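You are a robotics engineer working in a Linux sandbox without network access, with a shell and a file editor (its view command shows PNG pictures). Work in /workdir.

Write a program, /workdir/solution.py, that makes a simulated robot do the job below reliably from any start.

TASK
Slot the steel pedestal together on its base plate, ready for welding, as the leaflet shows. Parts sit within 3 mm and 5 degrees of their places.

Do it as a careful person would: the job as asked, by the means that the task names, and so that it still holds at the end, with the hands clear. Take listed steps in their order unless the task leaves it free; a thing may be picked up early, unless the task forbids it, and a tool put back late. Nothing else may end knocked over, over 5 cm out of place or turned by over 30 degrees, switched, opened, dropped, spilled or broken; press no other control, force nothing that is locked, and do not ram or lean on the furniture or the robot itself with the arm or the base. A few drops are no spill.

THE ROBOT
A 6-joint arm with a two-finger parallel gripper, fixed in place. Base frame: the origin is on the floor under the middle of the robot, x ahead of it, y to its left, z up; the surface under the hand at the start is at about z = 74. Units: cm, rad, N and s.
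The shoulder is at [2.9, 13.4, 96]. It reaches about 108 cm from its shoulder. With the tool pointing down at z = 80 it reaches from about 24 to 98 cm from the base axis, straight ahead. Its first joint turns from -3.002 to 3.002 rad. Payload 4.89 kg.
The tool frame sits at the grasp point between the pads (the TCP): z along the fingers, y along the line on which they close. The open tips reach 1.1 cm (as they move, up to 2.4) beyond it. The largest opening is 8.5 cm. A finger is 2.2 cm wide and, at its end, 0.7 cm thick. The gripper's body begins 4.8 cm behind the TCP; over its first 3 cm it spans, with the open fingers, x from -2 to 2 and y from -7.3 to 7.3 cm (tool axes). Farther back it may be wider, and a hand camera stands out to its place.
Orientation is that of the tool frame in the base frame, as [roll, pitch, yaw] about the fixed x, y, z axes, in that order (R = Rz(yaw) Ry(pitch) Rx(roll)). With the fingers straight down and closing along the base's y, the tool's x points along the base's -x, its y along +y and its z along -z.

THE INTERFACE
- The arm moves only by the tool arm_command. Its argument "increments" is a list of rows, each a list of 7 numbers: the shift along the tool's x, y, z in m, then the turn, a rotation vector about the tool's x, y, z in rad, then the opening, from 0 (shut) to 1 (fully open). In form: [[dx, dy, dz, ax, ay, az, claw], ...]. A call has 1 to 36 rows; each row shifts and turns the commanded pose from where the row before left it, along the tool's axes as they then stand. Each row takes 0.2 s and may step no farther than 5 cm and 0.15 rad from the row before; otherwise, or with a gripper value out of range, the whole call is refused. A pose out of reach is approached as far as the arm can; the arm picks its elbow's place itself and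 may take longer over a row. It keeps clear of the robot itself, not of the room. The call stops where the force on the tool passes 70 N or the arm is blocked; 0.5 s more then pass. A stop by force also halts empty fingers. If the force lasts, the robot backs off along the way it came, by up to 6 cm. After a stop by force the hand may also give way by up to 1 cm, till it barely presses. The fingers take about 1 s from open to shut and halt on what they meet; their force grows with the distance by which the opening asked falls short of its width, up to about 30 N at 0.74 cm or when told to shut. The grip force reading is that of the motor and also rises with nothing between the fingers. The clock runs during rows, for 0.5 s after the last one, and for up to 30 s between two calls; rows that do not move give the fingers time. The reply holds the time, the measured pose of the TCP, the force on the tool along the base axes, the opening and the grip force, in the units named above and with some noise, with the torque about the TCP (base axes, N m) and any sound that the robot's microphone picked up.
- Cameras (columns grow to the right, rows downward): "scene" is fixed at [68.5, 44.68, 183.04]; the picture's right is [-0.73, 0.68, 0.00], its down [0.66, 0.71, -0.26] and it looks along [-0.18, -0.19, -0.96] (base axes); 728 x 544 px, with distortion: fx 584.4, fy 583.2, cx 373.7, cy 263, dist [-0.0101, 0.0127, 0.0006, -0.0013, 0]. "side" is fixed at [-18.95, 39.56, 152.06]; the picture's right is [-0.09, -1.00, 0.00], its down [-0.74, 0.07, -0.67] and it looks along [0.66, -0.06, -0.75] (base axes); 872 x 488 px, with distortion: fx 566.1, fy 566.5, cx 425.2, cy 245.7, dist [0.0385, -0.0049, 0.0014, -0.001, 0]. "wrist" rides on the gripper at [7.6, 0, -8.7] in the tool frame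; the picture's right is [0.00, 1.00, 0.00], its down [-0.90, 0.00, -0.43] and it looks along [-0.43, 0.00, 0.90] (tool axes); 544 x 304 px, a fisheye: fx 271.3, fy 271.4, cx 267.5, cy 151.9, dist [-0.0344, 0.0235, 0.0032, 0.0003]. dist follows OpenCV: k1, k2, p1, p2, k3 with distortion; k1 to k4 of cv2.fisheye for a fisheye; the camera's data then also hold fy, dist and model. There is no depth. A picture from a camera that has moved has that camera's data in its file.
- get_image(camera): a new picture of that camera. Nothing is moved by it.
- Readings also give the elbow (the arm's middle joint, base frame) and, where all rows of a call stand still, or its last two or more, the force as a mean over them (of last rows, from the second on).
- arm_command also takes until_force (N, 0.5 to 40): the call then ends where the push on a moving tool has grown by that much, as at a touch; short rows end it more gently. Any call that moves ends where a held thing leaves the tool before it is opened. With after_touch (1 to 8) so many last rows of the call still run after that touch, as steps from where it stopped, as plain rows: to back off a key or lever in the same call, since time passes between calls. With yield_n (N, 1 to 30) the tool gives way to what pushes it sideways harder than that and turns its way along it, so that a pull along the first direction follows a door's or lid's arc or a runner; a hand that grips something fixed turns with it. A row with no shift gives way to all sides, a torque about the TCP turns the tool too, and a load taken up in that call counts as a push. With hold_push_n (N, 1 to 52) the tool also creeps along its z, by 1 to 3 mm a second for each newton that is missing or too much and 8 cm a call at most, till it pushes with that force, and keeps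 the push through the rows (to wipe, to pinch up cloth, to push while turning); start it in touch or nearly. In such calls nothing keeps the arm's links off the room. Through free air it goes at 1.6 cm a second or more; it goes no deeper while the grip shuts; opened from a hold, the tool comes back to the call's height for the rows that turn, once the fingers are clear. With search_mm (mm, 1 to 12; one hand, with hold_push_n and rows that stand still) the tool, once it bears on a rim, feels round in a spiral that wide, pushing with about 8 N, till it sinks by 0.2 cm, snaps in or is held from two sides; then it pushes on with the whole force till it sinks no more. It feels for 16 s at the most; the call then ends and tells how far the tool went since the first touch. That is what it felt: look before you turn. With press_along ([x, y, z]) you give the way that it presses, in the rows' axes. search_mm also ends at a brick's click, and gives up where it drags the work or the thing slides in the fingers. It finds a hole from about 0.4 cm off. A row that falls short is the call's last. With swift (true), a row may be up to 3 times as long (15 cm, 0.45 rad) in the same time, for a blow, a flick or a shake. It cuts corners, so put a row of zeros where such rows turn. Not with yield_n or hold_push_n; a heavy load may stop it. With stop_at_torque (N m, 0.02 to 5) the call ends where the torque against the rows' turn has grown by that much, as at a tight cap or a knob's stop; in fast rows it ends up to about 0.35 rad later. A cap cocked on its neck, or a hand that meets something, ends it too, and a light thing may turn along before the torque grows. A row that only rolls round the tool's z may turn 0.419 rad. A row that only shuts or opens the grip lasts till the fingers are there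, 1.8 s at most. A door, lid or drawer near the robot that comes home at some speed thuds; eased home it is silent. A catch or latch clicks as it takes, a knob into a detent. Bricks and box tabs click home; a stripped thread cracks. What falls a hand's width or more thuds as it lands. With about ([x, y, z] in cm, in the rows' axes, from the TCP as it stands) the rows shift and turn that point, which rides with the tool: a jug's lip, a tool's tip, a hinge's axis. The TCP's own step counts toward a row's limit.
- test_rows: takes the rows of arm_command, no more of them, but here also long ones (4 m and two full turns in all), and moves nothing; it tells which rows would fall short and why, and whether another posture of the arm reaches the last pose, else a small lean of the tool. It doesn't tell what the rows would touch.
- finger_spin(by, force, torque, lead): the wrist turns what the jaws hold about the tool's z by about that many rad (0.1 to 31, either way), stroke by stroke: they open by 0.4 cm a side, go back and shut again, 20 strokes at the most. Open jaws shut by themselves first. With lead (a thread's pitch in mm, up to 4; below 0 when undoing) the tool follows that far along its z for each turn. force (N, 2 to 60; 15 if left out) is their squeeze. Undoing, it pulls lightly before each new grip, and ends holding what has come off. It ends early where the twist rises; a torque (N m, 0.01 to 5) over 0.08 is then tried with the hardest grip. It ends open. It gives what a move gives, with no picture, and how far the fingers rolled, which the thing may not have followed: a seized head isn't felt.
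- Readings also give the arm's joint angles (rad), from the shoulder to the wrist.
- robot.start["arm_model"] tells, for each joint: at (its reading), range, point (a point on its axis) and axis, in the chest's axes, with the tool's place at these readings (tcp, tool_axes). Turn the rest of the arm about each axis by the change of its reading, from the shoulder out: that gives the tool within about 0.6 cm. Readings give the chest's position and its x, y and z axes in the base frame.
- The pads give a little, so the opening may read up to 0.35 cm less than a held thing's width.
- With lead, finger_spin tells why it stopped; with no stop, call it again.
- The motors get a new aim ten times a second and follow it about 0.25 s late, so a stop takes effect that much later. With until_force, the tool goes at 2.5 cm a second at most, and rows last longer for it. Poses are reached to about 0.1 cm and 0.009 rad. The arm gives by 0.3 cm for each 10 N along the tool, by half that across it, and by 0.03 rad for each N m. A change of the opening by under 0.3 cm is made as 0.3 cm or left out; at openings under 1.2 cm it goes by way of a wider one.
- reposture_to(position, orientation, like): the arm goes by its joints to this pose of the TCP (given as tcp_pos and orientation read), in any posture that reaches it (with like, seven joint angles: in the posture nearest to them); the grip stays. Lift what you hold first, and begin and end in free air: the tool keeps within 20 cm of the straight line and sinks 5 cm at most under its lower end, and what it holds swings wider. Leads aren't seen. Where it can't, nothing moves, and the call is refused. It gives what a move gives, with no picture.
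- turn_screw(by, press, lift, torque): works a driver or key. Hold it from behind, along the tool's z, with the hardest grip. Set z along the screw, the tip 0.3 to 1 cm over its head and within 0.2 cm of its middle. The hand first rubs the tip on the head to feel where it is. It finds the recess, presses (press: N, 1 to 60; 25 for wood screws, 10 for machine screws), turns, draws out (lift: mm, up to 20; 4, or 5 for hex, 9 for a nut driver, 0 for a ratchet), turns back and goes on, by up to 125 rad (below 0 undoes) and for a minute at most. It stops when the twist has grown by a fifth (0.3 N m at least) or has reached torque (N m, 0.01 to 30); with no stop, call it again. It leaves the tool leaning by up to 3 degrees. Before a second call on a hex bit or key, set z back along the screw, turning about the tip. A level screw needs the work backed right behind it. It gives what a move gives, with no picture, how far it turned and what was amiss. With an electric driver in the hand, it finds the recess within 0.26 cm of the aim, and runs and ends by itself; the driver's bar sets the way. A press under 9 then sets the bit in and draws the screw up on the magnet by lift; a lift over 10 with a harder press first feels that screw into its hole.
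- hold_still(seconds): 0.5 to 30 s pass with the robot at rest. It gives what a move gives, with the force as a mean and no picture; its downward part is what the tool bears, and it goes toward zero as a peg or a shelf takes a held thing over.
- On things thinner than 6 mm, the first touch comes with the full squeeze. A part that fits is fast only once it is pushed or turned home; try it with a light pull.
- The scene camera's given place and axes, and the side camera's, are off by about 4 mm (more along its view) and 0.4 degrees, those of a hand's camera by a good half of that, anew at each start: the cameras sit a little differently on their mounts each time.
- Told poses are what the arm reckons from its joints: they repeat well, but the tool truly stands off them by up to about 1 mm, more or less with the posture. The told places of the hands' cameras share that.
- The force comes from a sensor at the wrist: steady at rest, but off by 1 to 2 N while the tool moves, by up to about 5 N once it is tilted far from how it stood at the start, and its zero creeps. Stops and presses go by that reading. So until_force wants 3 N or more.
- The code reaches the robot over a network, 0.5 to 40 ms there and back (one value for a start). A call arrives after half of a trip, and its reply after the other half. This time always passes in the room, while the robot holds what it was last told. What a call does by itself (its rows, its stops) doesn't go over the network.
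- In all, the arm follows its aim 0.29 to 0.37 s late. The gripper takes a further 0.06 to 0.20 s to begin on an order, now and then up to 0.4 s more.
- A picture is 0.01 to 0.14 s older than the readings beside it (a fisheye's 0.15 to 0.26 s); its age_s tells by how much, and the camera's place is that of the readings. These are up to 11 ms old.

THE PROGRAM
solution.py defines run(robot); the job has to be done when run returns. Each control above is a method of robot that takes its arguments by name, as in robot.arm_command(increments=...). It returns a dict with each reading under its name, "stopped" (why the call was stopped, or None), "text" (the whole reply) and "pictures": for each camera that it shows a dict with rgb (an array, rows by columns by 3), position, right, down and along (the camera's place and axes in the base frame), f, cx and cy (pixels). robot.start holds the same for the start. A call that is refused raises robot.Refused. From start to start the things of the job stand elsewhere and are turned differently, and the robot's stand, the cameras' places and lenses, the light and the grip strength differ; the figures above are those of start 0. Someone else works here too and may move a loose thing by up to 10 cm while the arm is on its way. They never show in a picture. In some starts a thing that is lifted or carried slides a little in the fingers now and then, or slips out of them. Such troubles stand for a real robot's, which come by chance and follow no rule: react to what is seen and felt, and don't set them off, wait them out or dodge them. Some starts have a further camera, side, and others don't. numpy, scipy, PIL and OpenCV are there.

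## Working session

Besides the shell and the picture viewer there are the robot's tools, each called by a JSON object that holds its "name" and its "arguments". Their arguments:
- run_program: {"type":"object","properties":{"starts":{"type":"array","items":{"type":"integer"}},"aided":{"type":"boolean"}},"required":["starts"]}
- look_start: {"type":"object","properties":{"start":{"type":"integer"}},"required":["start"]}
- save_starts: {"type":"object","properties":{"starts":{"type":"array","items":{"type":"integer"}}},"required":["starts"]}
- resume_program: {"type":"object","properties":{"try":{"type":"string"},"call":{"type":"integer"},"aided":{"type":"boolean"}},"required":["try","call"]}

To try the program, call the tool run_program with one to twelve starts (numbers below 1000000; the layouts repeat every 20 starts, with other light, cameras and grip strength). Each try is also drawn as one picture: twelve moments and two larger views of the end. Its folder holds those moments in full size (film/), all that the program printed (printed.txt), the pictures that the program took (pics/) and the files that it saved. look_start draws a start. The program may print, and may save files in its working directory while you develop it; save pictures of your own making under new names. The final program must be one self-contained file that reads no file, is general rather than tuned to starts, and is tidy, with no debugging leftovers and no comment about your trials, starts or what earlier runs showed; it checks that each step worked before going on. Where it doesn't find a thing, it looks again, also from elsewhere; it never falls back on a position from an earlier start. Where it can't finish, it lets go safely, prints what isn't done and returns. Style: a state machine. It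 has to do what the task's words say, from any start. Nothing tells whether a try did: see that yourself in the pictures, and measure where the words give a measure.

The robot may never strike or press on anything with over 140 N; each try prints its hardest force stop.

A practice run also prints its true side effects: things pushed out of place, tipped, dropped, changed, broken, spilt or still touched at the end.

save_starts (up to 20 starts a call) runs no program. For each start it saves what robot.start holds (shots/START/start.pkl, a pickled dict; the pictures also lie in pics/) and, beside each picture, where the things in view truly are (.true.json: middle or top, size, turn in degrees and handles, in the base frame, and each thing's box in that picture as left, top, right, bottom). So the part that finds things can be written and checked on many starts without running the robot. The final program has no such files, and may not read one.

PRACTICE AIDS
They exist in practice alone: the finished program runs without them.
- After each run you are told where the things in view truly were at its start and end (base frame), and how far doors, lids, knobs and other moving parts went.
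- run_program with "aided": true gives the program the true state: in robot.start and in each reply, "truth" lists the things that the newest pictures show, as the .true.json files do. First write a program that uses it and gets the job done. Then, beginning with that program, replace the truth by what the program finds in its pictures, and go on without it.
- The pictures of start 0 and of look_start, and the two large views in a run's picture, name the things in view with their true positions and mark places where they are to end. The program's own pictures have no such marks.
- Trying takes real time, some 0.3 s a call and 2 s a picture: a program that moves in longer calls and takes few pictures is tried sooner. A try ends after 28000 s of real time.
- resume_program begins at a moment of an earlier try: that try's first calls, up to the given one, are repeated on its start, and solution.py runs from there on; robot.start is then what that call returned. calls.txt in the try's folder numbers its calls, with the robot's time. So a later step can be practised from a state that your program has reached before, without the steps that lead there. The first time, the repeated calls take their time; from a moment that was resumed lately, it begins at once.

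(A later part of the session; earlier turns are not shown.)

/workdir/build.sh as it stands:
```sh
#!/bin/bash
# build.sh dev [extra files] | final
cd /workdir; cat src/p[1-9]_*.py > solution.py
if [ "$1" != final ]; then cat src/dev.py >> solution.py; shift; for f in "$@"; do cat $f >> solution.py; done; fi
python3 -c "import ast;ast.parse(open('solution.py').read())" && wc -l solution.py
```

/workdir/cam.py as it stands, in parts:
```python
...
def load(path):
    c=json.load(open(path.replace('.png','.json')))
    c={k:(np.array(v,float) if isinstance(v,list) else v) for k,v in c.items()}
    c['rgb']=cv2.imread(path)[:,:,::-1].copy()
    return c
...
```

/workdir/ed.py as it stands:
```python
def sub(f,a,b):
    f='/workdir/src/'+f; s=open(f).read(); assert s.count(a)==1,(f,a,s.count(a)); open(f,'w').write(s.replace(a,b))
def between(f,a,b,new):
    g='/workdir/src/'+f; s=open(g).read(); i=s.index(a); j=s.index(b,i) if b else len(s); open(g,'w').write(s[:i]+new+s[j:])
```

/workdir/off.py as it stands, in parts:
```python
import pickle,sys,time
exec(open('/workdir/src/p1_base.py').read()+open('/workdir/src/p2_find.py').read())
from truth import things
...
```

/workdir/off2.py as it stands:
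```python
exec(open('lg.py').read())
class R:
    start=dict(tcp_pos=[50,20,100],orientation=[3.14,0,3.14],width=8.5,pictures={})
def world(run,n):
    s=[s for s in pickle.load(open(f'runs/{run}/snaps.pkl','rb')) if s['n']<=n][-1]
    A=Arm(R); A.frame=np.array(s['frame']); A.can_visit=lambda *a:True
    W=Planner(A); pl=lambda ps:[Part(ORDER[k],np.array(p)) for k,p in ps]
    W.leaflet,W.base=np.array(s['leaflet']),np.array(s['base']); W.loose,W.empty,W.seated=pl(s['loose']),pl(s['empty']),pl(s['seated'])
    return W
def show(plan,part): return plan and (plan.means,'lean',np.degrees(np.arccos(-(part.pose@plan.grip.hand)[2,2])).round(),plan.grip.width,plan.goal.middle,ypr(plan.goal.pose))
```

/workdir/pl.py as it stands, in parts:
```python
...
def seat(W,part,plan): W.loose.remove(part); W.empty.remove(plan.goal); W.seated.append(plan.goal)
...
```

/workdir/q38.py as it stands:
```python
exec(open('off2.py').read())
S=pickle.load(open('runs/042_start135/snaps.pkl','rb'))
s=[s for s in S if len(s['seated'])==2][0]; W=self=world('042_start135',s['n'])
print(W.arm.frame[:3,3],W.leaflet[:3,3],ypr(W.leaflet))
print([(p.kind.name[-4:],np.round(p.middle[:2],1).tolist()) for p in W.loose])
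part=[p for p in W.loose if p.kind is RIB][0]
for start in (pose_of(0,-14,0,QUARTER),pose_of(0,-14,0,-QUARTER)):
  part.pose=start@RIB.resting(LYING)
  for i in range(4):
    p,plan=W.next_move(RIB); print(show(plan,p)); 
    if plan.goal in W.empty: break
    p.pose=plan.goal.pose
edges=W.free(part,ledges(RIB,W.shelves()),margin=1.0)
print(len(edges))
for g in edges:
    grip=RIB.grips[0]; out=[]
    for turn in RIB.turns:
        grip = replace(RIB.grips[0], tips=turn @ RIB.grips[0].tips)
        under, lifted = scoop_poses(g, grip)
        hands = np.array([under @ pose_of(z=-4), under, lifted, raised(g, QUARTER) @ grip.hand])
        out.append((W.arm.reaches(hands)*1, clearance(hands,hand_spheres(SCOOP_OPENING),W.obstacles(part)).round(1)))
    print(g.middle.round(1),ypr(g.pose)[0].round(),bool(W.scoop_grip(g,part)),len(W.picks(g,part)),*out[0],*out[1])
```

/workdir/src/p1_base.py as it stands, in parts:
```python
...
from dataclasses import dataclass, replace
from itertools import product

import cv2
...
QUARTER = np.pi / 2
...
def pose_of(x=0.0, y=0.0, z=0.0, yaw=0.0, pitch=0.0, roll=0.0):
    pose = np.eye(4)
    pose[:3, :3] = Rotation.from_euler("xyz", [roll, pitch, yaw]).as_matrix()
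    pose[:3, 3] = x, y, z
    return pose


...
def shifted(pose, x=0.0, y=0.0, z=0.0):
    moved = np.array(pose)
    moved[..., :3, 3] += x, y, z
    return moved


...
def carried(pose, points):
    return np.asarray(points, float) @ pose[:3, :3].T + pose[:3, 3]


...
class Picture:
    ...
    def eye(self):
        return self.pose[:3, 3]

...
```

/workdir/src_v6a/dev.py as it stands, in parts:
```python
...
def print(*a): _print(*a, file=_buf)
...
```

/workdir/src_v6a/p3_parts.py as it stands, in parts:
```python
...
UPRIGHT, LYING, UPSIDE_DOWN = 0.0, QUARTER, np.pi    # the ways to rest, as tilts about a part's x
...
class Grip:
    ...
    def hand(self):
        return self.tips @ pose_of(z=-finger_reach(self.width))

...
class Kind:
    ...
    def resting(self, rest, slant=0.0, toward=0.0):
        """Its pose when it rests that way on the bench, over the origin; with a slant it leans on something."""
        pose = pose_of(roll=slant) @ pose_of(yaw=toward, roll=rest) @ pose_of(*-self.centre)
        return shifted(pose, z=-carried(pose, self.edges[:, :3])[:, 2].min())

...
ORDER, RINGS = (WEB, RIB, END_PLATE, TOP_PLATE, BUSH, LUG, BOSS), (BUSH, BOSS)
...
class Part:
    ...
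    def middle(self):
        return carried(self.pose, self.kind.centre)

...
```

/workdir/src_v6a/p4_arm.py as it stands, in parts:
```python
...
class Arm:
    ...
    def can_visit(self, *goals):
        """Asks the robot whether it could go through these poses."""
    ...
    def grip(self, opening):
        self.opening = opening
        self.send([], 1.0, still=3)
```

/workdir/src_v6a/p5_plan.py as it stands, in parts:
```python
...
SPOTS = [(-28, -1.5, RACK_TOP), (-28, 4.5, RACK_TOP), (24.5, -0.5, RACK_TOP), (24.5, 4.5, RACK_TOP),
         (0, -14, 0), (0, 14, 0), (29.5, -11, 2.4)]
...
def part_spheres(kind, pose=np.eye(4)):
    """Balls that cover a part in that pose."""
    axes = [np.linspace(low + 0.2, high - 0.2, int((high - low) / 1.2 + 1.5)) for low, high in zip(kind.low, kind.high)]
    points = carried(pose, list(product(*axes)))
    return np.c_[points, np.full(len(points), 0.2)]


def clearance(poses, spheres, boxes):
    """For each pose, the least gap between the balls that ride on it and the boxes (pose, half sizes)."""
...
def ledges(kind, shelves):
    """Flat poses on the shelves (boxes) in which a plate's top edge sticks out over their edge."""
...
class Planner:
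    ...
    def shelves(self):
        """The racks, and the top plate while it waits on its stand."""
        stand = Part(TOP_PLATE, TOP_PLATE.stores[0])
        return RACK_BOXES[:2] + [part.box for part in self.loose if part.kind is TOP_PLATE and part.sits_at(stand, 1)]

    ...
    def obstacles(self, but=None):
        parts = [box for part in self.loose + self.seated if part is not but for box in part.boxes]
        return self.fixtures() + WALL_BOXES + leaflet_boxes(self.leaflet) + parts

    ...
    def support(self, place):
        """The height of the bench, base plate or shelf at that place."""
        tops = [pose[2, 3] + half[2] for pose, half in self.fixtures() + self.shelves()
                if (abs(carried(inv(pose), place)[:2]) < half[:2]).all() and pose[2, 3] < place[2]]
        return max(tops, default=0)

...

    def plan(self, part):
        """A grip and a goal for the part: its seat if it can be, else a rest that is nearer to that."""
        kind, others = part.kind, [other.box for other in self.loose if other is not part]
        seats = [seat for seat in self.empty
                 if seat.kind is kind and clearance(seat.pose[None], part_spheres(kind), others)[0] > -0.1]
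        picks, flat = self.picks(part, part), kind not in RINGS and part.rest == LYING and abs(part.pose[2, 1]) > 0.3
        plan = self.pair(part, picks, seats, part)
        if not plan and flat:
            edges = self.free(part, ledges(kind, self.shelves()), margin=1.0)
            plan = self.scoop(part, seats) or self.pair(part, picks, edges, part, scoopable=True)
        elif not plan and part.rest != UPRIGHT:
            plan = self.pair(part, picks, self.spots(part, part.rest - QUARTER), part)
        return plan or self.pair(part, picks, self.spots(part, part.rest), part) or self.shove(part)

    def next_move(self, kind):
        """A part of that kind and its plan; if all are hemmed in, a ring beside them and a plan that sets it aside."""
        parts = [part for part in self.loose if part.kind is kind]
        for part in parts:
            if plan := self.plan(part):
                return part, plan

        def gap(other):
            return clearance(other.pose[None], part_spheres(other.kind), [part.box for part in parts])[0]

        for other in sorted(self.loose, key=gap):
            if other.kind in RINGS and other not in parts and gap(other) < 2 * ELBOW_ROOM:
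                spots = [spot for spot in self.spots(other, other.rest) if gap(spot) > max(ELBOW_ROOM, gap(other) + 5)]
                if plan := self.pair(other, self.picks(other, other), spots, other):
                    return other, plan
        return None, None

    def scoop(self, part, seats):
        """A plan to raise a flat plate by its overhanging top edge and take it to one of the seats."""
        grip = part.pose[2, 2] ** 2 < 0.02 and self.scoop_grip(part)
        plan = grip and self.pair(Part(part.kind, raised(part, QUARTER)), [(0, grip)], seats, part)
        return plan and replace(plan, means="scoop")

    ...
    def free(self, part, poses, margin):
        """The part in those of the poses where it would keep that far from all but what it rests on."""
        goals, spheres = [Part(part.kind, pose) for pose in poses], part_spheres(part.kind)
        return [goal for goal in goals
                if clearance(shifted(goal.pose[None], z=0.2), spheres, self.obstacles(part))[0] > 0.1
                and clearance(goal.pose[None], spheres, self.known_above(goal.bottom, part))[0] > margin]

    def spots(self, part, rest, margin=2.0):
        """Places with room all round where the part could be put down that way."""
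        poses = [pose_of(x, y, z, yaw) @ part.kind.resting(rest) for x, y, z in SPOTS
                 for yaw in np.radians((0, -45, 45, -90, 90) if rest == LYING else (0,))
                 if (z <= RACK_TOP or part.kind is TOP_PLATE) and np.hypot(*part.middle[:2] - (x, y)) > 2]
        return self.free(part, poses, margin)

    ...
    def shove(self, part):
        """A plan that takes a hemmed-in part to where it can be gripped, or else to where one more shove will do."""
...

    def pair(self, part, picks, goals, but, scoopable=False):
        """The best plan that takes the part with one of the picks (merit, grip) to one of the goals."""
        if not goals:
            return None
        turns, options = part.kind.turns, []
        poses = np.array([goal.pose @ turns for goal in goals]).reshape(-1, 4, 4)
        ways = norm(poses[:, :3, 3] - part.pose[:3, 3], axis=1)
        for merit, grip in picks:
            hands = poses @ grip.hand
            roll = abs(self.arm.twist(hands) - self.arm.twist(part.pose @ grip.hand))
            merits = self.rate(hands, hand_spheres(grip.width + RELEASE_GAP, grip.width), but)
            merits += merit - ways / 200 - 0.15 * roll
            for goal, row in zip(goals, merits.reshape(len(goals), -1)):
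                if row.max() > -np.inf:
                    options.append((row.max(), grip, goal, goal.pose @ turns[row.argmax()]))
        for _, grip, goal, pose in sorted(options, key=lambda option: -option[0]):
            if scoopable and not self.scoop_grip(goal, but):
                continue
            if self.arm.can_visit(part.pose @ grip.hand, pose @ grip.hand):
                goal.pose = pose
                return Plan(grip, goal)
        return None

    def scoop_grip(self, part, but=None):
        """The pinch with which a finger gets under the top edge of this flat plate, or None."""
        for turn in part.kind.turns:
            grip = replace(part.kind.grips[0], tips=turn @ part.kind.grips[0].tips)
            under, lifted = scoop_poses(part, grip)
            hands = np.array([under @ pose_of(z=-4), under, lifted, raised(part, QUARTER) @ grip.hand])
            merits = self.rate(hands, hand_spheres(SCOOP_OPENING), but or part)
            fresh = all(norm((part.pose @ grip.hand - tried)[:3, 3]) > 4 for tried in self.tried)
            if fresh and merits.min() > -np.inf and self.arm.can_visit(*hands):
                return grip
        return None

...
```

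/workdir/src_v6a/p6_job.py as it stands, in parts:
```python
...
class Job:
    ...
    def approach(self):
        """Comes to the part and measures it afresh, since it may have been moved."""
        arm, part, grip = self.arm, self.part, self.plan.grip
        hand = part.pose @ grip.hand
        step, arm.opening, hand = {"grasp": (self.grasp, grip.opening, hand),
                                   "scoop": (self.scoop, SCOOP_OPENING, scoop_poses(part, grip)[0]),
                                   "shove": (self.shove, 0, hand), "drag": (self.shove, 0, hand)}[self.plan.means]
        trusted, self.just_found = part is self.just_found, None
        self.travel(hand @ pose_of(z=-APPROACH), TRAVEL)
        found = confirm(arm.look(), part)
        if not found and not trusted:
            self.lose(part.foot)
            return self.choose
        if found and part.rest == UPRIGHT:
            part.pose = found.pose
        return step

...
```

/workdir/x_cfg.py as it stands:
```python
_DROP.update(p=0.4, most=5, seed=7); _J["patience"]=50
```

```bash
cd /workdir; export OMP_NUM_THREADS=1; sed -i 's/042_start135/049_start155/g' q38.py; python3 q38.py | cut -c1-150 | grep -v "^\[-"; sed -n 112,182p runs/048_start155/calls.txt | awk '{printf "%s:%s:%s ", $1,$2,substr($4,1,1)}'; ls runs/048_start155/pics | grep png | sed -n 36,62p | tr '\n' ' '
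```

```text
[35.229 46.76  74.042] [ 0.251 21.761 -0.042] [0.924 0.    0.   ]
[('bush', [7.8, 17.8]), ('bush', [43.1, 19.4]), ('boss', [38.7, 16.5]), ('boss', [46.9, 1.0]), ('boss', [37.8, -18.6]), ('boss', [11.2, -11.0]), (' ri
('grasp', 'lean', np.float64(0.0), 5, array([31.5, -9.2,  3.1]), array([180.,   0.,  90.]))
('scoop', 'lean', np.float64(90.0), 0.4, array([ 5.5, -0. ,  3.5]), array([90.,  0.,  0.]))
('grasp', 'lean', np.float64(0.0), 5, array([31.5, -9.2,  3.1]), array([180.,   0.,  90.]))
('scoop', 'lean', np.float64(90.0), 0.4, array([ 5.5, -0. ,  3.5]), array([90.,  0.,  0.]))
26
[40.5 -0.7  1.6] 90.0 False 6 [1 1 1 1] [ 0.3 -1.2  1.5  1.8] [1 1 1 1] [ 0.3 -1.2  1.5  1.8]
[40.5  1.7  1.6] 90.0 False 6 [1 1 1 1] [ 0.3 -1.2  1.5  1.8] [1 1 1 1] [ 0.3 -1.2  1.5  1.8]
[40.5  4.   1.6] 90.0 False 6 [1 1 1 1] [1.1 0.  1.6 1.8] [1 1 1 1] [1.1 0.  1.6 1.8]
[ 26.5 -12.8   3.1] 0.0 False 6 [0 0 0 1] [3.8 0.3 1.6 1.8] [0 0 0 1] [3.8 0.3 1.6 1.8]
[ 27.5 -12.8   3.1] 0.0 False 6 [0 0 0 1] [3.8 0.3 1.6 1.8] [0 0 0 1] [3.8 0.3 1.6 1.8]
[ 28.5 -12.8   3.1] 0.0 False 6 [0 0 0 1] [3.8 0.3 1.6 1.8] [0 0 0 1] [3.8 0.3 1.6 1.8]
[ 29.5 -12.8   3.1] 0.0 False 6 [0 0 0 1] [3.8 0.3 1.6 1.8] [0 0 0 1] [3.8 0.3 1.6 1.8]
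[ 30.5 -12.8   3.1] 0.0 False 6 [0 0 0 1] [3.8 0.3 1.6 1.8] [0 0 0 1] [3.8 0.3 1.6 1.8]
[ 31.5 -12.8   3.1] 0.0 False 6 [0 0 0 1] [3.8 0.3 1.6 1.8] [0 0 0 1] [3.8 0.3 1.6 1.8]
[ 32.5 -12.8   3.1] 0.0 False 6 [0 0 0 1] [3.8 0.3 1.6 1.8] [0 0 0 1] [3.8 0.3 1.6 1.8]
[32.5 -9.2  3.1] 180.0 True 6 [1 1 1 1] [2.7 0.3 1.6 1.8] [1 1 1 1] [2.7 0.3 1.6 1.8]
[31.5 -9.2  3.1] 180.0 True 6 [1 1 1 1] [1.9 0.3 1.6 1.8] [1 1 1 1] [1.9 0.3 1.6 1.8]
[30.5 -9.2  3.1] 180.0 False 6 [1 1 1 1] [ 1.1 -0.   1.6  1.8] [1 1 1 1] [ 1.1 -0.   1.6  1.8]
[29.5 -9.2  3.1] 180.0 False 6 [1 1 1 1] [ 0.5 -0.8  1.1  1.8] [1 1 1 1] [ 0.5 -0.8  1.1  1.8]
[28.5 -9.2  3.1] 180.0 False 6 [1 1 1 1] [ 0.2 -1.4  0.7  1.8] [1 1 1 1] [ 0.2 -1.4  0.7  1.8]
[27.5 -9.2  3.1] 180.0 False 6 [1 1 1 1] [ 0.2 -1.6  0.7  1.8] [1 1 1 1] [ 0.2 -1.6  0.7  1.8]
[26.5 -9.2  3.1] 180.0 False 6 [1 1 1 1] [ 0.2 -1.6  0.7  1.8] [1 1 1 1] [ 0.2 -1.6  0.7  1.8]
112:223.7:a 113:225.4:a 114:226.8:a 115:228.1:a 116:228.1:g 117:228.3:t 118:235.2:a 119:235.2:g 120:236.3:a 121:237.3:a 122:239.8:a 123:241.6:a 124:243.0:a 125:244.6:a 126:246.2:a 127:247.7:a 128:249.4:a 129:249.4:g 130:251.9:a 131:251.9:g 132:254.4:a 133:254.4:g 134:285.2:a 135:285.2:g 136:286.5:a 137:289.6:a 138:290.6:a 139:293.3:a 140:295.0:a 141:298.4:a 142:298.5:g 143:301.2:a 144:301.2:g 145:303.7:a 146:303.7:g 147:334.1:a 148:334.1:g 149:335.4:a 150:338.4:a 151:339.4:a 152:342.9:a 153:344.5:a 154:347.4:a 155:347.4:g 156:349.9:a 157:349.9:g 158:352.4:a 159:352.4:g 160:361.3:t 161:366.4:a 162:366.4:g 163:367.5:a 164:369.4:a 165:373.1:a 166:374.1:a 167:376.0:a 168:377.4:a 169:380.5:a 170:385.8:a 171:387.4:a 172:389.0:a 173:390.9:a 174:390.9:g 175:393.4:a 176:393.4:g 177:395.9:a 178:395.9:g 179:405.6:t 180:410.3:a 181:410.3:g 182:411.4:a 086_wrist.png 089_wrist.png 091_wrist.png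 093_wrist.png 096_wrist.png 098_wrist.png 102_wrist.png 109_wrist.png 119_wrist.png 122_wrist.png 131_wrist.png 141_wrist.png 144_wrist.png 155_wrist.png 158_wrist.png 160_wrist.png 163_wrist.png 170_wrist.png 173_wrist.png 175_wrist.png 178_wrist.png 185_wrist.png 187_wrist.png 190_wrist.png 193_wrist.png 206_wrist.png 209_wrist.png 
```

```bash
cd /workdir; export OMP_NUM_THREADS=1; cat q33.py; cat > q39.py <<'EOF'
exec(open('lg.py').read())
fs=sorted(glob.glob('runs/048_start155/pics/*wrist.png'),key=lambda f:int(os.path.basename(f).split('_')[0]))
sel=[f for f in fs if int(os.path.basename(f).split('_')[0]) in (119,122,131,141,144,155,158,170,175)]
ims=[]
for f in fs[40:62:2][:9]:
    im=cv2.imread(f); cv2.putText(im,os.path.basename(f),(5,20),0,.6,(0,0,255),2); ims.append(im)
cv2.imwrite('v/a.png',np.vstack([np.hstack(ims[i:i+3]) for i in (0,3,6)]))
print(len(fs)); print([os.path.basename(f)[:3] for f in fs[25:60]])
EOF
python3 q39.py
```

```text
exec(open('off2.py').read())
import sys,time
from multiprocessing import Pool
RUNS=[f'042_start{n}' for n in (125,126,127,129,131,134,135,136)]+['038_start113','038_start115','038_start117','038_start118','038_start119','038_start124']
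STAGE={0:0,1:2,2:5,5:10}
def trial(seed):
    rng=np.random.default_rng(seed); run=RUNS[rng.integers(len(RUNS))]; k=rng.choice([0,0,1,1,2,5]); kind=ORDER[k]
    S=pickle.load(open(f'runs/{run}/snaps.pkl','rb')); want=STAGE[k]+rng.integers(len(kind.seats))
    s=[s for s in S if len(s['seated'])==want][-1]; W=world(run,s['n'])
    part=[p for p in W.loose if p.kind is kind][0]; a=part.middle; b=[e for e in W.empty if e.kind is kind][0].middle
    for _ in range(2000):
        xy=(a+(b-a)*rng.uniform())[:2]+rng.normal(0,3.5,2)
        yaw=rng.uniform(-np.pi,np.pi) if rng.uniform()<.6 else rng.integers(4)*QUARTER+rng.normal(0,.05)
        z=W.support(np.array([*xy,2.0]))
        pose=pose_of(*xy,z,yaw)@kind.resting(LYING)
        if clearance(shifted(pose[None],z=.2),np.c_[carried(np.eye(4),kind.edges[:,:3]),np.zeros(len(kind.edges))],W.obstacles(part))[0]>0.03 and clearance(shifted(pose[None],z=.2),part_spheres(kind),W.obstacles(part))[0]>0.03: break
    else: return None
    part.pose=pose; W.loose=[part]+[p for p in W.loose if p is not part]; steps=[]; first=(run,kind.name,want,np.round([*xy,z,np.degrees(yaw)],1).tolist())
    for i in range(6):
        plan=W.plan(part); p=part
        if not plan:
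            others=[q for q in W.loose if q.kind is kind and q is not part]
            for q,e in zip(others,[e for e in W.empty if e.kind is kind]): W.loose.remove(q); W.empty.remove(e); W.seated.append(e)
            p,plan=W.next_move(kind)
        if not plan: return seed,first,steps+['NONE']
        steps.append(plan.means+('' if p is part else '-ring'))
        if plan.goal in W.empty: return seed,first,steps
        g=plan.goal; p.pose=shifted(g.pose,z=W.support(g.foot)-g.bottom) if plan.means in('shove','drag') else g.pose
    return seed,first,steps+['LOOP']
if __name__=='__main__':
    R_=[r for r in Pool(int(sys.argv[3]) if len(sys.argv)>3 else 4).map(trial,range(int(sys.argv[1]),int(sys.argv[2])),1) if r]
    print(Counter(' '.join(r[2]) for r in R_).most_common())
    for r in R_:
        if r[2][-1] in('NONE','LOOP'): print(r)
155
['072', '074', '077', '079', '082', '084', '086', '089', '091', '093', '096', '098', '102', '109', '119', '122', '131', '141', '144', '155', '158', '160', '163', '170', '173', '175', '178', '185', '187', '190', '193', '206', '209', '211', '214']
```

View /workdir/v/a.png

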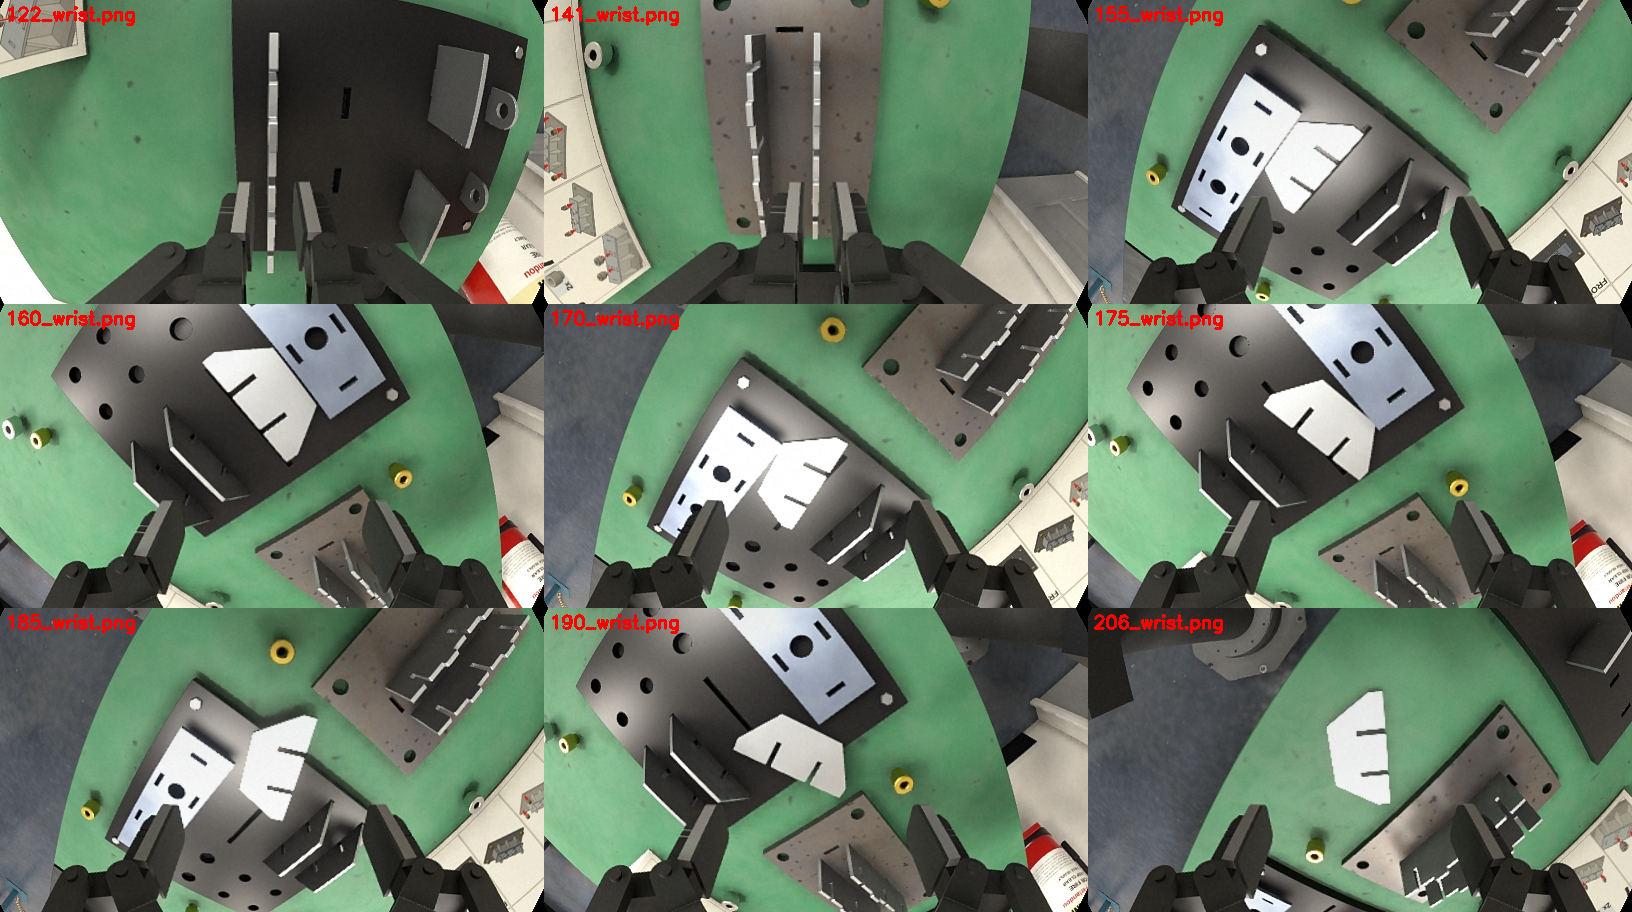

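```bash
cd /workdir; export OMP_NUM_THREADS=1; cat > e1.py <<'EOF'
from ed import *
sub('p5_plan.py', '''        return plan or self.pair(part, picks, self.spots(part, part.rest), part) or self.shove(part)
''', '''        if plan or picks and any(norm(part.middle[:2] - spot[:2]) < 2 for spot in SPOTS):
            return plan
        return self.pair(part, picks, self.spots(part, part.rest), part) or self.shove(part)
''')
sub('p5_plan.py', '''                    return other, plan
        return None, None
''', '''                    return other, plan
        if self.tried:    # what has failed before is all that is left
            self.tried = []
            return self.next_move(kind)
        return None, None
''')
sub('p5_plan.py', '''            fresh = all(norm((part.pose @ grip.hand - tried)[:3, 3]) > 4 for tried in self.tried)
''', '''            hand = part.pose @ grip.hand
            fresh = all(norm((hand - tried)[:3, 3]) > 4 or hand[:3, 2] @ tried[:3, 2] < 0.8 for tried in self.tried)
''')
EOF
python3 e1.py; cat > q33.py <<'EOF'
exec(open('off2.py').read())
import sys,time
from multiprocessing import Pool
RUNS=[f'042_start{n}' for n in (125,126,127,129,131,134,135,136)]+['038_start113','038_start115','038_start117','038_start118','038_start119','038_start124']+[f'033_start{n}' for n in range(101,113)]
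RUNS=[r for r in RUNS if os.path.exists(f'runs/{r}/snaps.pkl')]
STAGE={0:0,1:2,2:5,3:7,4:8,5:10,6:12}
def trial(seed):
    rng=np.random.default_rng(seed); run=RUNS[rng.integers(len(RUNS))]; k=rng.choice(eval(os.environ.get('K','[0,0,1,1,2,5]'))); kind=ORDER[k]
    S=pickle.load(open(f'runs/{run}/snaps.pkl','rb')); want=STAGE[k]+rng.integers(len(kind.seats))
    s=[s for s in S if len(s['seated'])==want and len(s['loose'])==16-want][0]; W=world(run,s['n']); pl=lambda ps:[Part(ORDER[k],np.array(p)) for k,p in ps]
    W.loose,W.empty,W.seated=pl(s['loose']),pl(s['empty']),pl(s['seated'])
    part=[p for p in W.loose if p.kind is kind][0]; a=part.middle; b=[e for e in W.empty if e.kind is kind][0].middle
    for _ in range(2000):
        xy=(a+(b-a)*rng.uniform()**1.3)[:2]+rng.normal(0,3.5,2)
        yaw=rng.uniform(-np.pi,np.pi) if rng.uniform()<.6 else rng.integers(4)*QUARTER+rng.normal(0,.05)
        z=W.support(np.array([*xy,2.0]))
        pose=pose_of(*xy,z,yaw)@kind.resting(kind.rests[-1] if kind not in RINGS else rng.choice([0,LYING,LYING,LYING,UPSIDE_DOWN]))
        if clearance(shifted(pose[None],z=.2),np.c_[carried(np.eye(4),kind.edges[:,:3]),np.zeros(len(kind.edges))],W.obstacles(part))[0]>0.03 and clearance(shifted(pose[None],z=.2),part_spheres(kind),W.obstacles(part))[0]>-0.03: break
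    else: return None
    part.pose=pose; W.loose=[part]+[p for p in W.loose if p is not part]; steps=[]; first=(run,kind.name,int(want),np.round([*xy,z,np.degrees(yaw),part.rest],1).tolist())
    for i in range(12):
        p,plan=W.next_move(kind)
        if not plan: return seed,first,steps+['NONE']
        g=plan.goal
        if g in W.empty:
            steps.append(plan.means+('' if p is part else '-other'))
            if p is part: return seed,first,steps
            W.loose.remove(p); W.empty.remove(g); W.seated.append(g); continue
        steps.append(plan.means+('' if p is part else '-ring'))
        if plan.means in('shove','drag'): W.tried.append(p.pose@plan.grip.hand)
        p.pose=shifted(g.pose,z=W.support(g.foot+(0,0,.1))-g.bottom) if plan.means in('shove','drag') else g.pose
    return seed,first,steps+['LOOP']
if __name__=='__main__':
    R_=[r for r in Pool(2).map(trial,range(int(sys.argv[1]),int(sys.argv[2])),1) if r]
    print(len(RUNS),Counter(' '.join(r[2]) for r in R_).most_common())
    for r in R_:
        if r[2][-1] in('NONE','LOOP'): print(r)
EOF
time timeout 550 python3 q33.py 0 200
```

```text
15 [('grasp scoop', 180), ('shove grasp scoop', 13), ('drag grasp scoop', 4), ('scoop', 3)]
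real	1m2.758s
user	2m3.407s
sys	0m0.199s
```

```bash
cd /workdir; export OMP_NUM_THREADS=1; cat runs/048_start146/printed.txt | cut -c1-80; python3 - <<'EOF'
import json,glob,os,numpy as np
calls=[l.split() for l in open('runs/048_start146/calls.txt') if l[0].isdigit()]
print(' '.join(f"{c[0]}:{c[1]}:{c[3][0]}" for c in calls[330:470]))
c,s=np.cos(np.radians(45)),np.sin(np.radians(45))
fs=sorted(glob.glob('runs/048_start146/pics/*wrist.json'),key=lambda f:int(os.path.basename(f).split('_')[0]))
for f in fs[55:]:
    d=json.load(open(f)); p=np.array(d['position'])-(46,36.1,74); a=np.array(d['along'])
    R=np.array([[c,-s,0],[s,c,0],[0,0,1]])
    print(os.path.basename(f)[:3],(R@p).round(0),(R@a).round(1),end='; ')
EOF
```

```text
trouble: stopped in row 5: the held thing left the tool; the commanded pose is n
trouble: stopped in row 4: the held thing left the tool; the commanded pose is n
trouble: stopped in row 8: the held thing left the tool; the commanded pose is n
trouble: the arm fell short of its aim
trouble: the arm fell short of its aim
trouble: the arm fell short of its aim
331:601.8:a 332:604.2:a 333:606.0:a 334:607.4:a 335:612.9:a 336:612.9:g 337:614.4:a 338:618.8:a 339:620.0:a 340:621.0:a 341:622.0:a 342:623.0:a 343:625.1:a 344:626.5:a 345:627.9:a 346:629.3:a 347:629.3:g 348:630.4:t 349:634.4:a 350:634.4:g 351:635.5:a 352:636.5:a 353:637.6:a 354:638.6:a 355:641.0:a 356:642.6:a 357:644.0:a 358:647.3:a 359:647.3:g 360:648.5:a 361:649.5:a 362:653.9:a 363:655.1:a 364:656.6:a 365:658.9:a 366:660.5:a 367:661.9:a 368:663.1:a 369:663.1:g 370:664.0:t 371:669.2:a 372:669.2:g 373:670.3:a 374:671.3:a 375:672.3:a 376:673.3:a 377:675.7:a 378:677.3:a 379:678.7:a 380:680.3:a 381:681.7:a 382:683.6:a 383:683.6:g 384:686.0:a 385:686.1:g 386:688.5:a 387:688.5:g 388:698.9:t 389:703.4:a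 390:703.4:g 391:704.5:a 392:706.9:a 393:708.7:a 394:710.1:a 395:714.5:a 396:720.1:a 397:721.8:a 398:723.2:a 399:726.9:a 400:726.9:g 401:729.3:a 402:729.4:g 403:732.0:a 404:732.1:g 405:738.9:t 406:743.1:a 407:743.1:g 408:744.2:a 409:745.2:a 410:747.7:a 411:749.5:a 412:750.9:a 413:754.5:a 414:756.1:a 415:757.7:a 416:759.4:a 417:759.4:g 418:761.9:a 419:761.9:g 420:764.4:a 421:764.4:g 422:773.2:t 423:777.5:a 424:778.9:a 425:779.7:a 426:782.9:a 427:783.0:g 428:785.4:a 429:785.4:g 430:787.9:a 431:787.9:g 432:798.8:t 433:802.6:a 434:804.3:a 435:805.1:a 436:808.3:a 437:808.3:g 438:810.8:a 439:810.8:g 440:813.3:a 441:813.3:g 442:824.1:t 443:827.8:a 444:829.2:a 445:830.0:a 446:833.0:a 447:833.1:g 448:835.5:a 449:835.5:g 450:838.0:a 451:838.0:g 452:849.0:t 453:853.5:a 454:853.5:g 455:854.6:a 456:855.6:a 457:856.6:a 458:857.6:a 459:860.3:a 460:861.3:a 461:862.3:a 462:863.3:a 463:864.4:a 464:866.2:a 465:867.6:a 466:871.9:a 467:877.5:a 468:879.0:a 469:880.4:a 470:884.6:a
271 [ 8. -8. 22.] [ 0.   0.4 -0.9]; 275 [ 24. -11.  17.] [ 0.4  0.  -0.9]; 283 [-6. -0. 20.] [ 0.4 -0.  -0.9]; 295 [-6. -0. 24.] [ 0.4  0.  -0.9]; 298 [42. -4. 17.] [ 0.4  0.2 -0.9]; 307 [-0. -7. 22.] [ 0.2  0.4 -0.9]; 318 [ 0. -7. 26.] [ 0.2  0.4 -0.9]; 321 [18.  7. 17.] [ 0.2  0.4 -0.9]; 331 [-4. -8. 22.] [ 0.1  0.4 -0.9]; 342 [-4. -8. 26.] [ 0.1  0.4 -0.9]; 345 [-16. -12.  17.] [-0.4 -0.  -0.9]; 355 [-7. -8. 22.] [-0.   0.4 -0.9]; 367 [-7. -8. 26.] [-0.   0.4 -0.9]; 371 [-24. -12.  17.] [-0.4  0.  -0.9]; 378 [ 7. -8. 22.] [-0.   0.4 -0.9]; 389 [ 7. -8. 26.] [-0.   0.4 -0.9]; 393 [32.  8. 17.] [ 0.3  0.3 -0.9]; 402 [ 8. -2. 16.] [ 0.1  0.4 -0.9]; 412 [ 8. -2. 20.] [ 0.1  0.4 -0.9]; 416 [47. -6. 17.] [ 0.4  0.2 -0.9]; 427 [45. -9. 22.] [ 0.3  0.3 -0.9]; 429 [ 53. -12.  22.] [-0.   0.4 -0.9]; 431 [61. -9. 22.] [-0.3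  0.3 -0.9]; 434 [50.  6. 17.] [ 0.1 -0.3 -0.9]; 445 [17. -7. 23.] [ 0.3  0.3 -0.9]; 447 [ 25. -10.  23.] [-0.   0.4 -0.9]; 449 [32. -7. 23.] [-0.3  0.3 -0.9]; 453 [19. -6. 18.] [ 0.3  0.3 -0.9]; 463 [  1. -12.  22.] [ 0.3  0.3 -0.9]; 465 [  9. -16.  22.] [ 0.   0.4 -0.9]; 467 [ 17. -12.  22.] [-0.3  0.3 -0.9]; 474 [  4. -19.  22.] [ 0.3  0.3 -0.9]; 476 [ 11. -23.  22.] [-0.   0.4 -0.9]; 478 [ 19. -19.  22.] [-0.3  0.3 -0.9]; 484 [  4. -19.  22.] [ 0.3  0.3 -0.9]; 486 [ 11. -23.  22.] [-0.   0.4 -0.9]; 488 [ 19. -19.  22.] [-0.3  0.3 -0.9]; 495 [  4. -19.  22.] [ 0.3  0.3 -0.9]; 497 [ 12. -23.  22.] [-0.   0.4 -0.9]; 499 [ 20. -19.  22.] [-0.3  0.3 -0.9]; 502 [ 11. -25.   7.] [ 0.1  0.9 -0.3]; 520 [17. -7. 23.] [ 0.3  0.3 -0.9]; 522 [ 24. -11.  23.] [ 0.   0.4 -0.9]; 524 [32. -7. 23.] [-0.3  0.3 -0.9]; 527 [20. -7. 18.] [ 0.3  0.3 -0.9]; 536 [-12. -13.  16.] [ 0.1  0.4 -0.9]; 548 [-12. -13.  20.] [ 0.1  0.4 -0.9]; 551 [22. 11. 17.] [ 0.2  0.4 -0.9]; 558 [-10.  -2.  16.] [-0.   0.4 -0.9]; 569 [-10.  -2.  20.] [-0.   0.4 -0.9]; 573 [ 8. -5. 17.] [ 0.4  0.2 -0.9]; 580 [ 10. -13.  16.] [ 0.   0.4 -0.9]; 589 [ 10. -13.  20.] [ 0.   0.4 -0.9]; 591 [ 3. -9. 25.] [-0.   0.4 -0.9]; 593 [-3. -9. 25.] [-0.   0.4 -0.9]; 595 [-7. -9. 26.] [-0.   0.4 -0.9]; 597 [ 7. -9. 26.] [-0.   0.4 -0.9]; 599 [ 8. -3. 19.] [ 0.1  0.4 -0.9]; 601 [-10. -14.  19.] [-0.   0.4 -0.9]; 603 [-8. -3. 19.] [-0.1  0.4 -0.9]; 605 [ 10. -14.  19.] [ 0.   0.4 -0.9]; 
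```

```bash
cd /workdir; export OMP_NUM_THREADS=1; sed -i "s/+\[f'033_start{n}' for n in range(101,113)\]/+[os.path.basename(d) for d in sorted(glob.glob('runs\/033_*'))]/" q33.py; time K='[3,4,4,6,6,6]' timeout 570 python3 q33.py 1000 1400
```

```text
26 [('grasp grasp grasp', 133), ('grasp', 127), ('grasp grasp', 108), ('drag grasp', 5), ('drag grasp grasp', 4), ('drag grasp grasp grasp', 4), ('grasp grasp-other grasp-other NONE', 3), ('NONE', 2), ('grasp grasp-other grasp-other grasp-other NONE', 2), ('grasp-other NONE', 2), ('grasp grasp-other NONE', 2), ('grasp-other grasp-other grasp-other NONE', 2), ('drag drag grasp grasp grasp', 1), ('grasp-ring NONE', 1), ('grasp grasp grasp grasp', 1), ('drag shove grasp grasp', 1), ('shove grasp grasp', 1), ('drag grasp NONE', 1)]
(1028, ('033_start89', 'corner boss', 15, [3.8, -0.3, 1.0, 6.4, 1.6]), ['NONE'])
(1065, ('033_start98', 'corner boss', 13, [-3.2, 16.2, 0.0, -20.6, 1.6]), ['grasp', 'grasp-other', 'grasp-other', 'NONE'])
(1076, ('038_start119', 'wide bush', 9, [3.4, 0.4, 1.0, 4.3, 1.6]), ['grasp-ring', 'NONE'])
(1093, ('033_start96', 'corner boss', 12, [-6.2, 9.3, 0.0, 7.6, 1.6]), ['grasp', 'grasp-other', 'grasp-other', 'grasp-other', 'NONE'])
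(1120, ('033_start90', 'wide bush', 8, [2.7, 0.4, 1.0, 4.5, 0.0]), ['grasp-other', 'NONE'])
(1123, ('042_start135', 'wide bush', 8, [10.0, 14.7, 0.0, -41.2, 1.6]), ['grasp', 'grasp-other', 'NONE'])
(1174, ('033_start91', 'corner boss', 12, [1.7, 0.3, 1.0, 270.5, 3.1]), ['grasp-other', 'grasp-other', 'grasp-other', 'NONE'])
(1190, ('033_start90', 'wide bush', 8, [10.7, 4.5, 1.0, -8.1, 1.6]), ['grasp', 'grasp-other', 'NONE'])
(1231, ('038_start117', 'corner boss', 12, [1.2, -12.8, 0.0, 182.1, 1.6]), ['grasp-other', 'grasp-other', 'grasp-other', 'NONE'])
(1250, ('033_start89', 'corner boss', 15, [-1.5, -0.4, 1.0, 89.4, 0.0]), ['NONE'])
(1262, ('033_start94', 'corner boss', 13, [9.6, 13.3, 0.0, -3.0, 1.6]), ['grasp', 'grasp-other', 'grasp-other', 'NONE'])
(1266, ('033_start93', 'corner boss', 14, [-3.6, 0.7, 1.0, -90.4, 1.6]), ['grasp-other', 'NONE'])
(1268, ('033_start95', 'corner boss', 13, [3.0, 16.5, 0.0, 10.0, 1.6]), ['grasp', 'grasp-other', 'grasp-other', 'NONE'])
(1349, ('033_start90', 'wide bush', 9, [2.6, 5.8, 1.0, -1.9, 1.6]), ['drag', 'grasp', 'NONE'])
(1399, ('033_start93', 'corner boss', 12, [8.7, 12.7, 0.0, 4.2, 1.6]), ['grasp', 'grasp-other', 'grasp-other', 'grasp-other', 'NONE'])
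real	4m2.411s
user	7m57.441s
sys	0m0.183s
```

```bash
cd /workdir; export OMP_NUM_THREADS=1; cat > e1.py <<'EOF'
from ed import *
between('p5_plan.py', '    def plan(self, part):', '    def next_move(', '''    def advance(self, part):
        """A plan that takes the part to its seat if it can be, else to a rest that is nearer to that."""
        kind, others = part.kind, [other.box for other in self.loose if other is not part]
        seats = [seat for seat in self.empty
                 if seat.kind is kind and clearance(seat.pose[None], part_spheres(kind), others)[0] > -0.1]
        picks, flat = self.picks(part, part), kind not in RINGS and part.rest == LYING and abs(part.pose[2, 1]) > 0.3
        plan = self.pair(part, picks, seats, part)
        if not plan and flat:
            edges = self.free(part, ledges(kind, self.shelves()), margin=1.0)
            plan = self.scoop(part, seats) or self.pair(part, picks, edges, part, partial(self.scoop_grip, but=part))
        elif not plan and part.rest != UPRIGHT:
            plan = self.pair(part, picks, self.spots(part, part.rest - QUARTER), part)
        return plan

    def plan(self, part):
        """A plan that advances the part, or takes it to where that can be done, or at least into the open."""

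        @cache
        def promising(spot):
            before, part.pose = part.pose, spot.pose
            onward, part.pose = self.advance(part), before
            return onward

        picks, spots = self.picks(part, part), self.spots(part, part.rest)
        plan = self.advance(part) or self.pair(part, picks, spots, part, promising)
        if plan or picks and any(norm(part.middle[:2] - spot[:2]) < 2 for spot in SPOTS):
            return plan
        return self.pair(part, picks, spots, part) or self.shove(part)

''')
sub('p5_plan.py', '''    def pair(self, part, picks, goals, but, scoopable=False):
        """The best plan that takes the part with one of the picks (merit, grip) to one of the goals."""
''', '''    def pair(self, part, picks, goals, but, suits=bool):
        """The best plan that takes the part with one of the picks (merit, grip) to one of the goals that suits."""
''')
sub('p5_plan.py', '''            if scoopable and not self.scoop_grip(goal, but):
                continue
            if self.arm.can_visit(''', '''            if suits(goal) and self.arm.can_visit(''')
sub('p1_base.py', '''from itertools import product
''', '''from functools import cache, partial
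from itertools import product
''')
EOF
python3 e1.py; cat > q40.py <<'EOF'
src=open('q33.py').read().split("if __name__")[0]; exec(src)
if __name__=='__main__':
    for r in Pool(2).map(trial,[int(a) for a in sys.argv[1:]],1): print(r)
EOF
time K='[3,4,4,6,6,6]' python3 q40.py 1065 1093 1123 1190 1231 1262 1268 1349 1399
```

```text
(1065, ('033_start98', 'corner boss', 13, [-3.2, 16.2, 0.0, -20.6, 1.6]), ['grasp', 'grasp', 'grasp'])
(1093, ('033_start96', 'corner boss', 12, [-6.2, 9.3, 0.0, 7.6, 1.6]), ['grasp', 'grasp', 'grasp'])
(1123, ('042_start135', 'wide bush', 8, [10.0, 14.7, 0.0, -41.2, 1.6]), ['grasp', 'grasp', 'grasp'])
(1190, ('033_start90', 'wide bush', 8, [10.7, 4.5, 1.0, -8.1, 1.6]), ['grasp', 'grasp', 'grasp'])
(1231, ('038_start117', 'corner boss', 12, [1.2, -12.8, 0.0, 182.1, 1.6]), ['grasp', 'grasp', 'grasp'])
(1262, ('033_start94', 'corner boss', 13, [9.6, 13.3, 0.0, -3.0, 1.6]), ['grasp', 'grasp', 'grasp'])
(1268, ('033_start95', 'corner boss', 13, [3.0, 16.5, 0.0, 10.0, 1.6]), ['grasp', 'grasp', 'grasp'])
(1349, ('033_start90', 'wide bush', 9, [2.6, 5.8, 1.0, -1.9, 1.6]), ['drag', 'grasp', 'grasp', 'grasp'])
(1399, ('033_start93', 'corner boss', 12, [8.7, 12.7, 0.0, 4.2, 1.6]), ['grasp', 'grasp', 'grasp'])
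real	0m24.911s
user	0m47.567s
sys	0m0.159s
```

```bash
cd /workdir; export OMP_NUM_THREADS=1; time K='[0,1,2,3,4,4,5,6,6,6]' timeout 500 python3 q33.py 2000 2300; mkdir -p src_v6b; cp src/* src_v6b/; echo '_DROP.update(p=0.25, most=3, seed=11); _J["patience"]=45' > x_cfg.py; ./build.sh dev x_drop.py x_cfg.py
```

```text
26 [('grasp scoop', 104), ('grasp', 77), ('grasp grasp grasp', 58), ('grasp grasp', 46), ('shove grasp scoop', 4), ('drag grasp grasp grasp', 3), ('NONE', 2), ('drag grasp', 1), ('scoop', 1), ('grasp-other grasp-other grasp-ring grasp-ring grasp-ring NONE', 1), ('shove shove grasp scoop', 1), ('grasp-other grasp-ring grasp-ring NONE', 1), ('drag grasp grasp', 1)]
(2076, ('033_start92', 'cross rib', 2, [31.0, -12.4, 1.4, 102.2, 1.6]), ['grasp-other', 'grasp-other', 'grasp-ring', 'grasp-ring', 'grasp-ring', 'NONE'])
(2079, ('042_start125', 'wide bush', 9, [-1.7, 0.1, 1.0, -6.5, 3.1]), ['NONE'])
(2165, ('038_start118', 'corner boss', 15, [2.4, 0.2, 1.0, -52.2, 1.6]), ['NONE'])
(2238, ('033_start89', 'wide bush', 8, [2.3, 0.1, 1.0, 8.5, 1.6]), ['grasp-other', 'grasp-ring', 'grasp-ring', 'NONE'])
1837 solution.py
real	4m20.347s
user	8m31.623s
sys	0m0.186s
```

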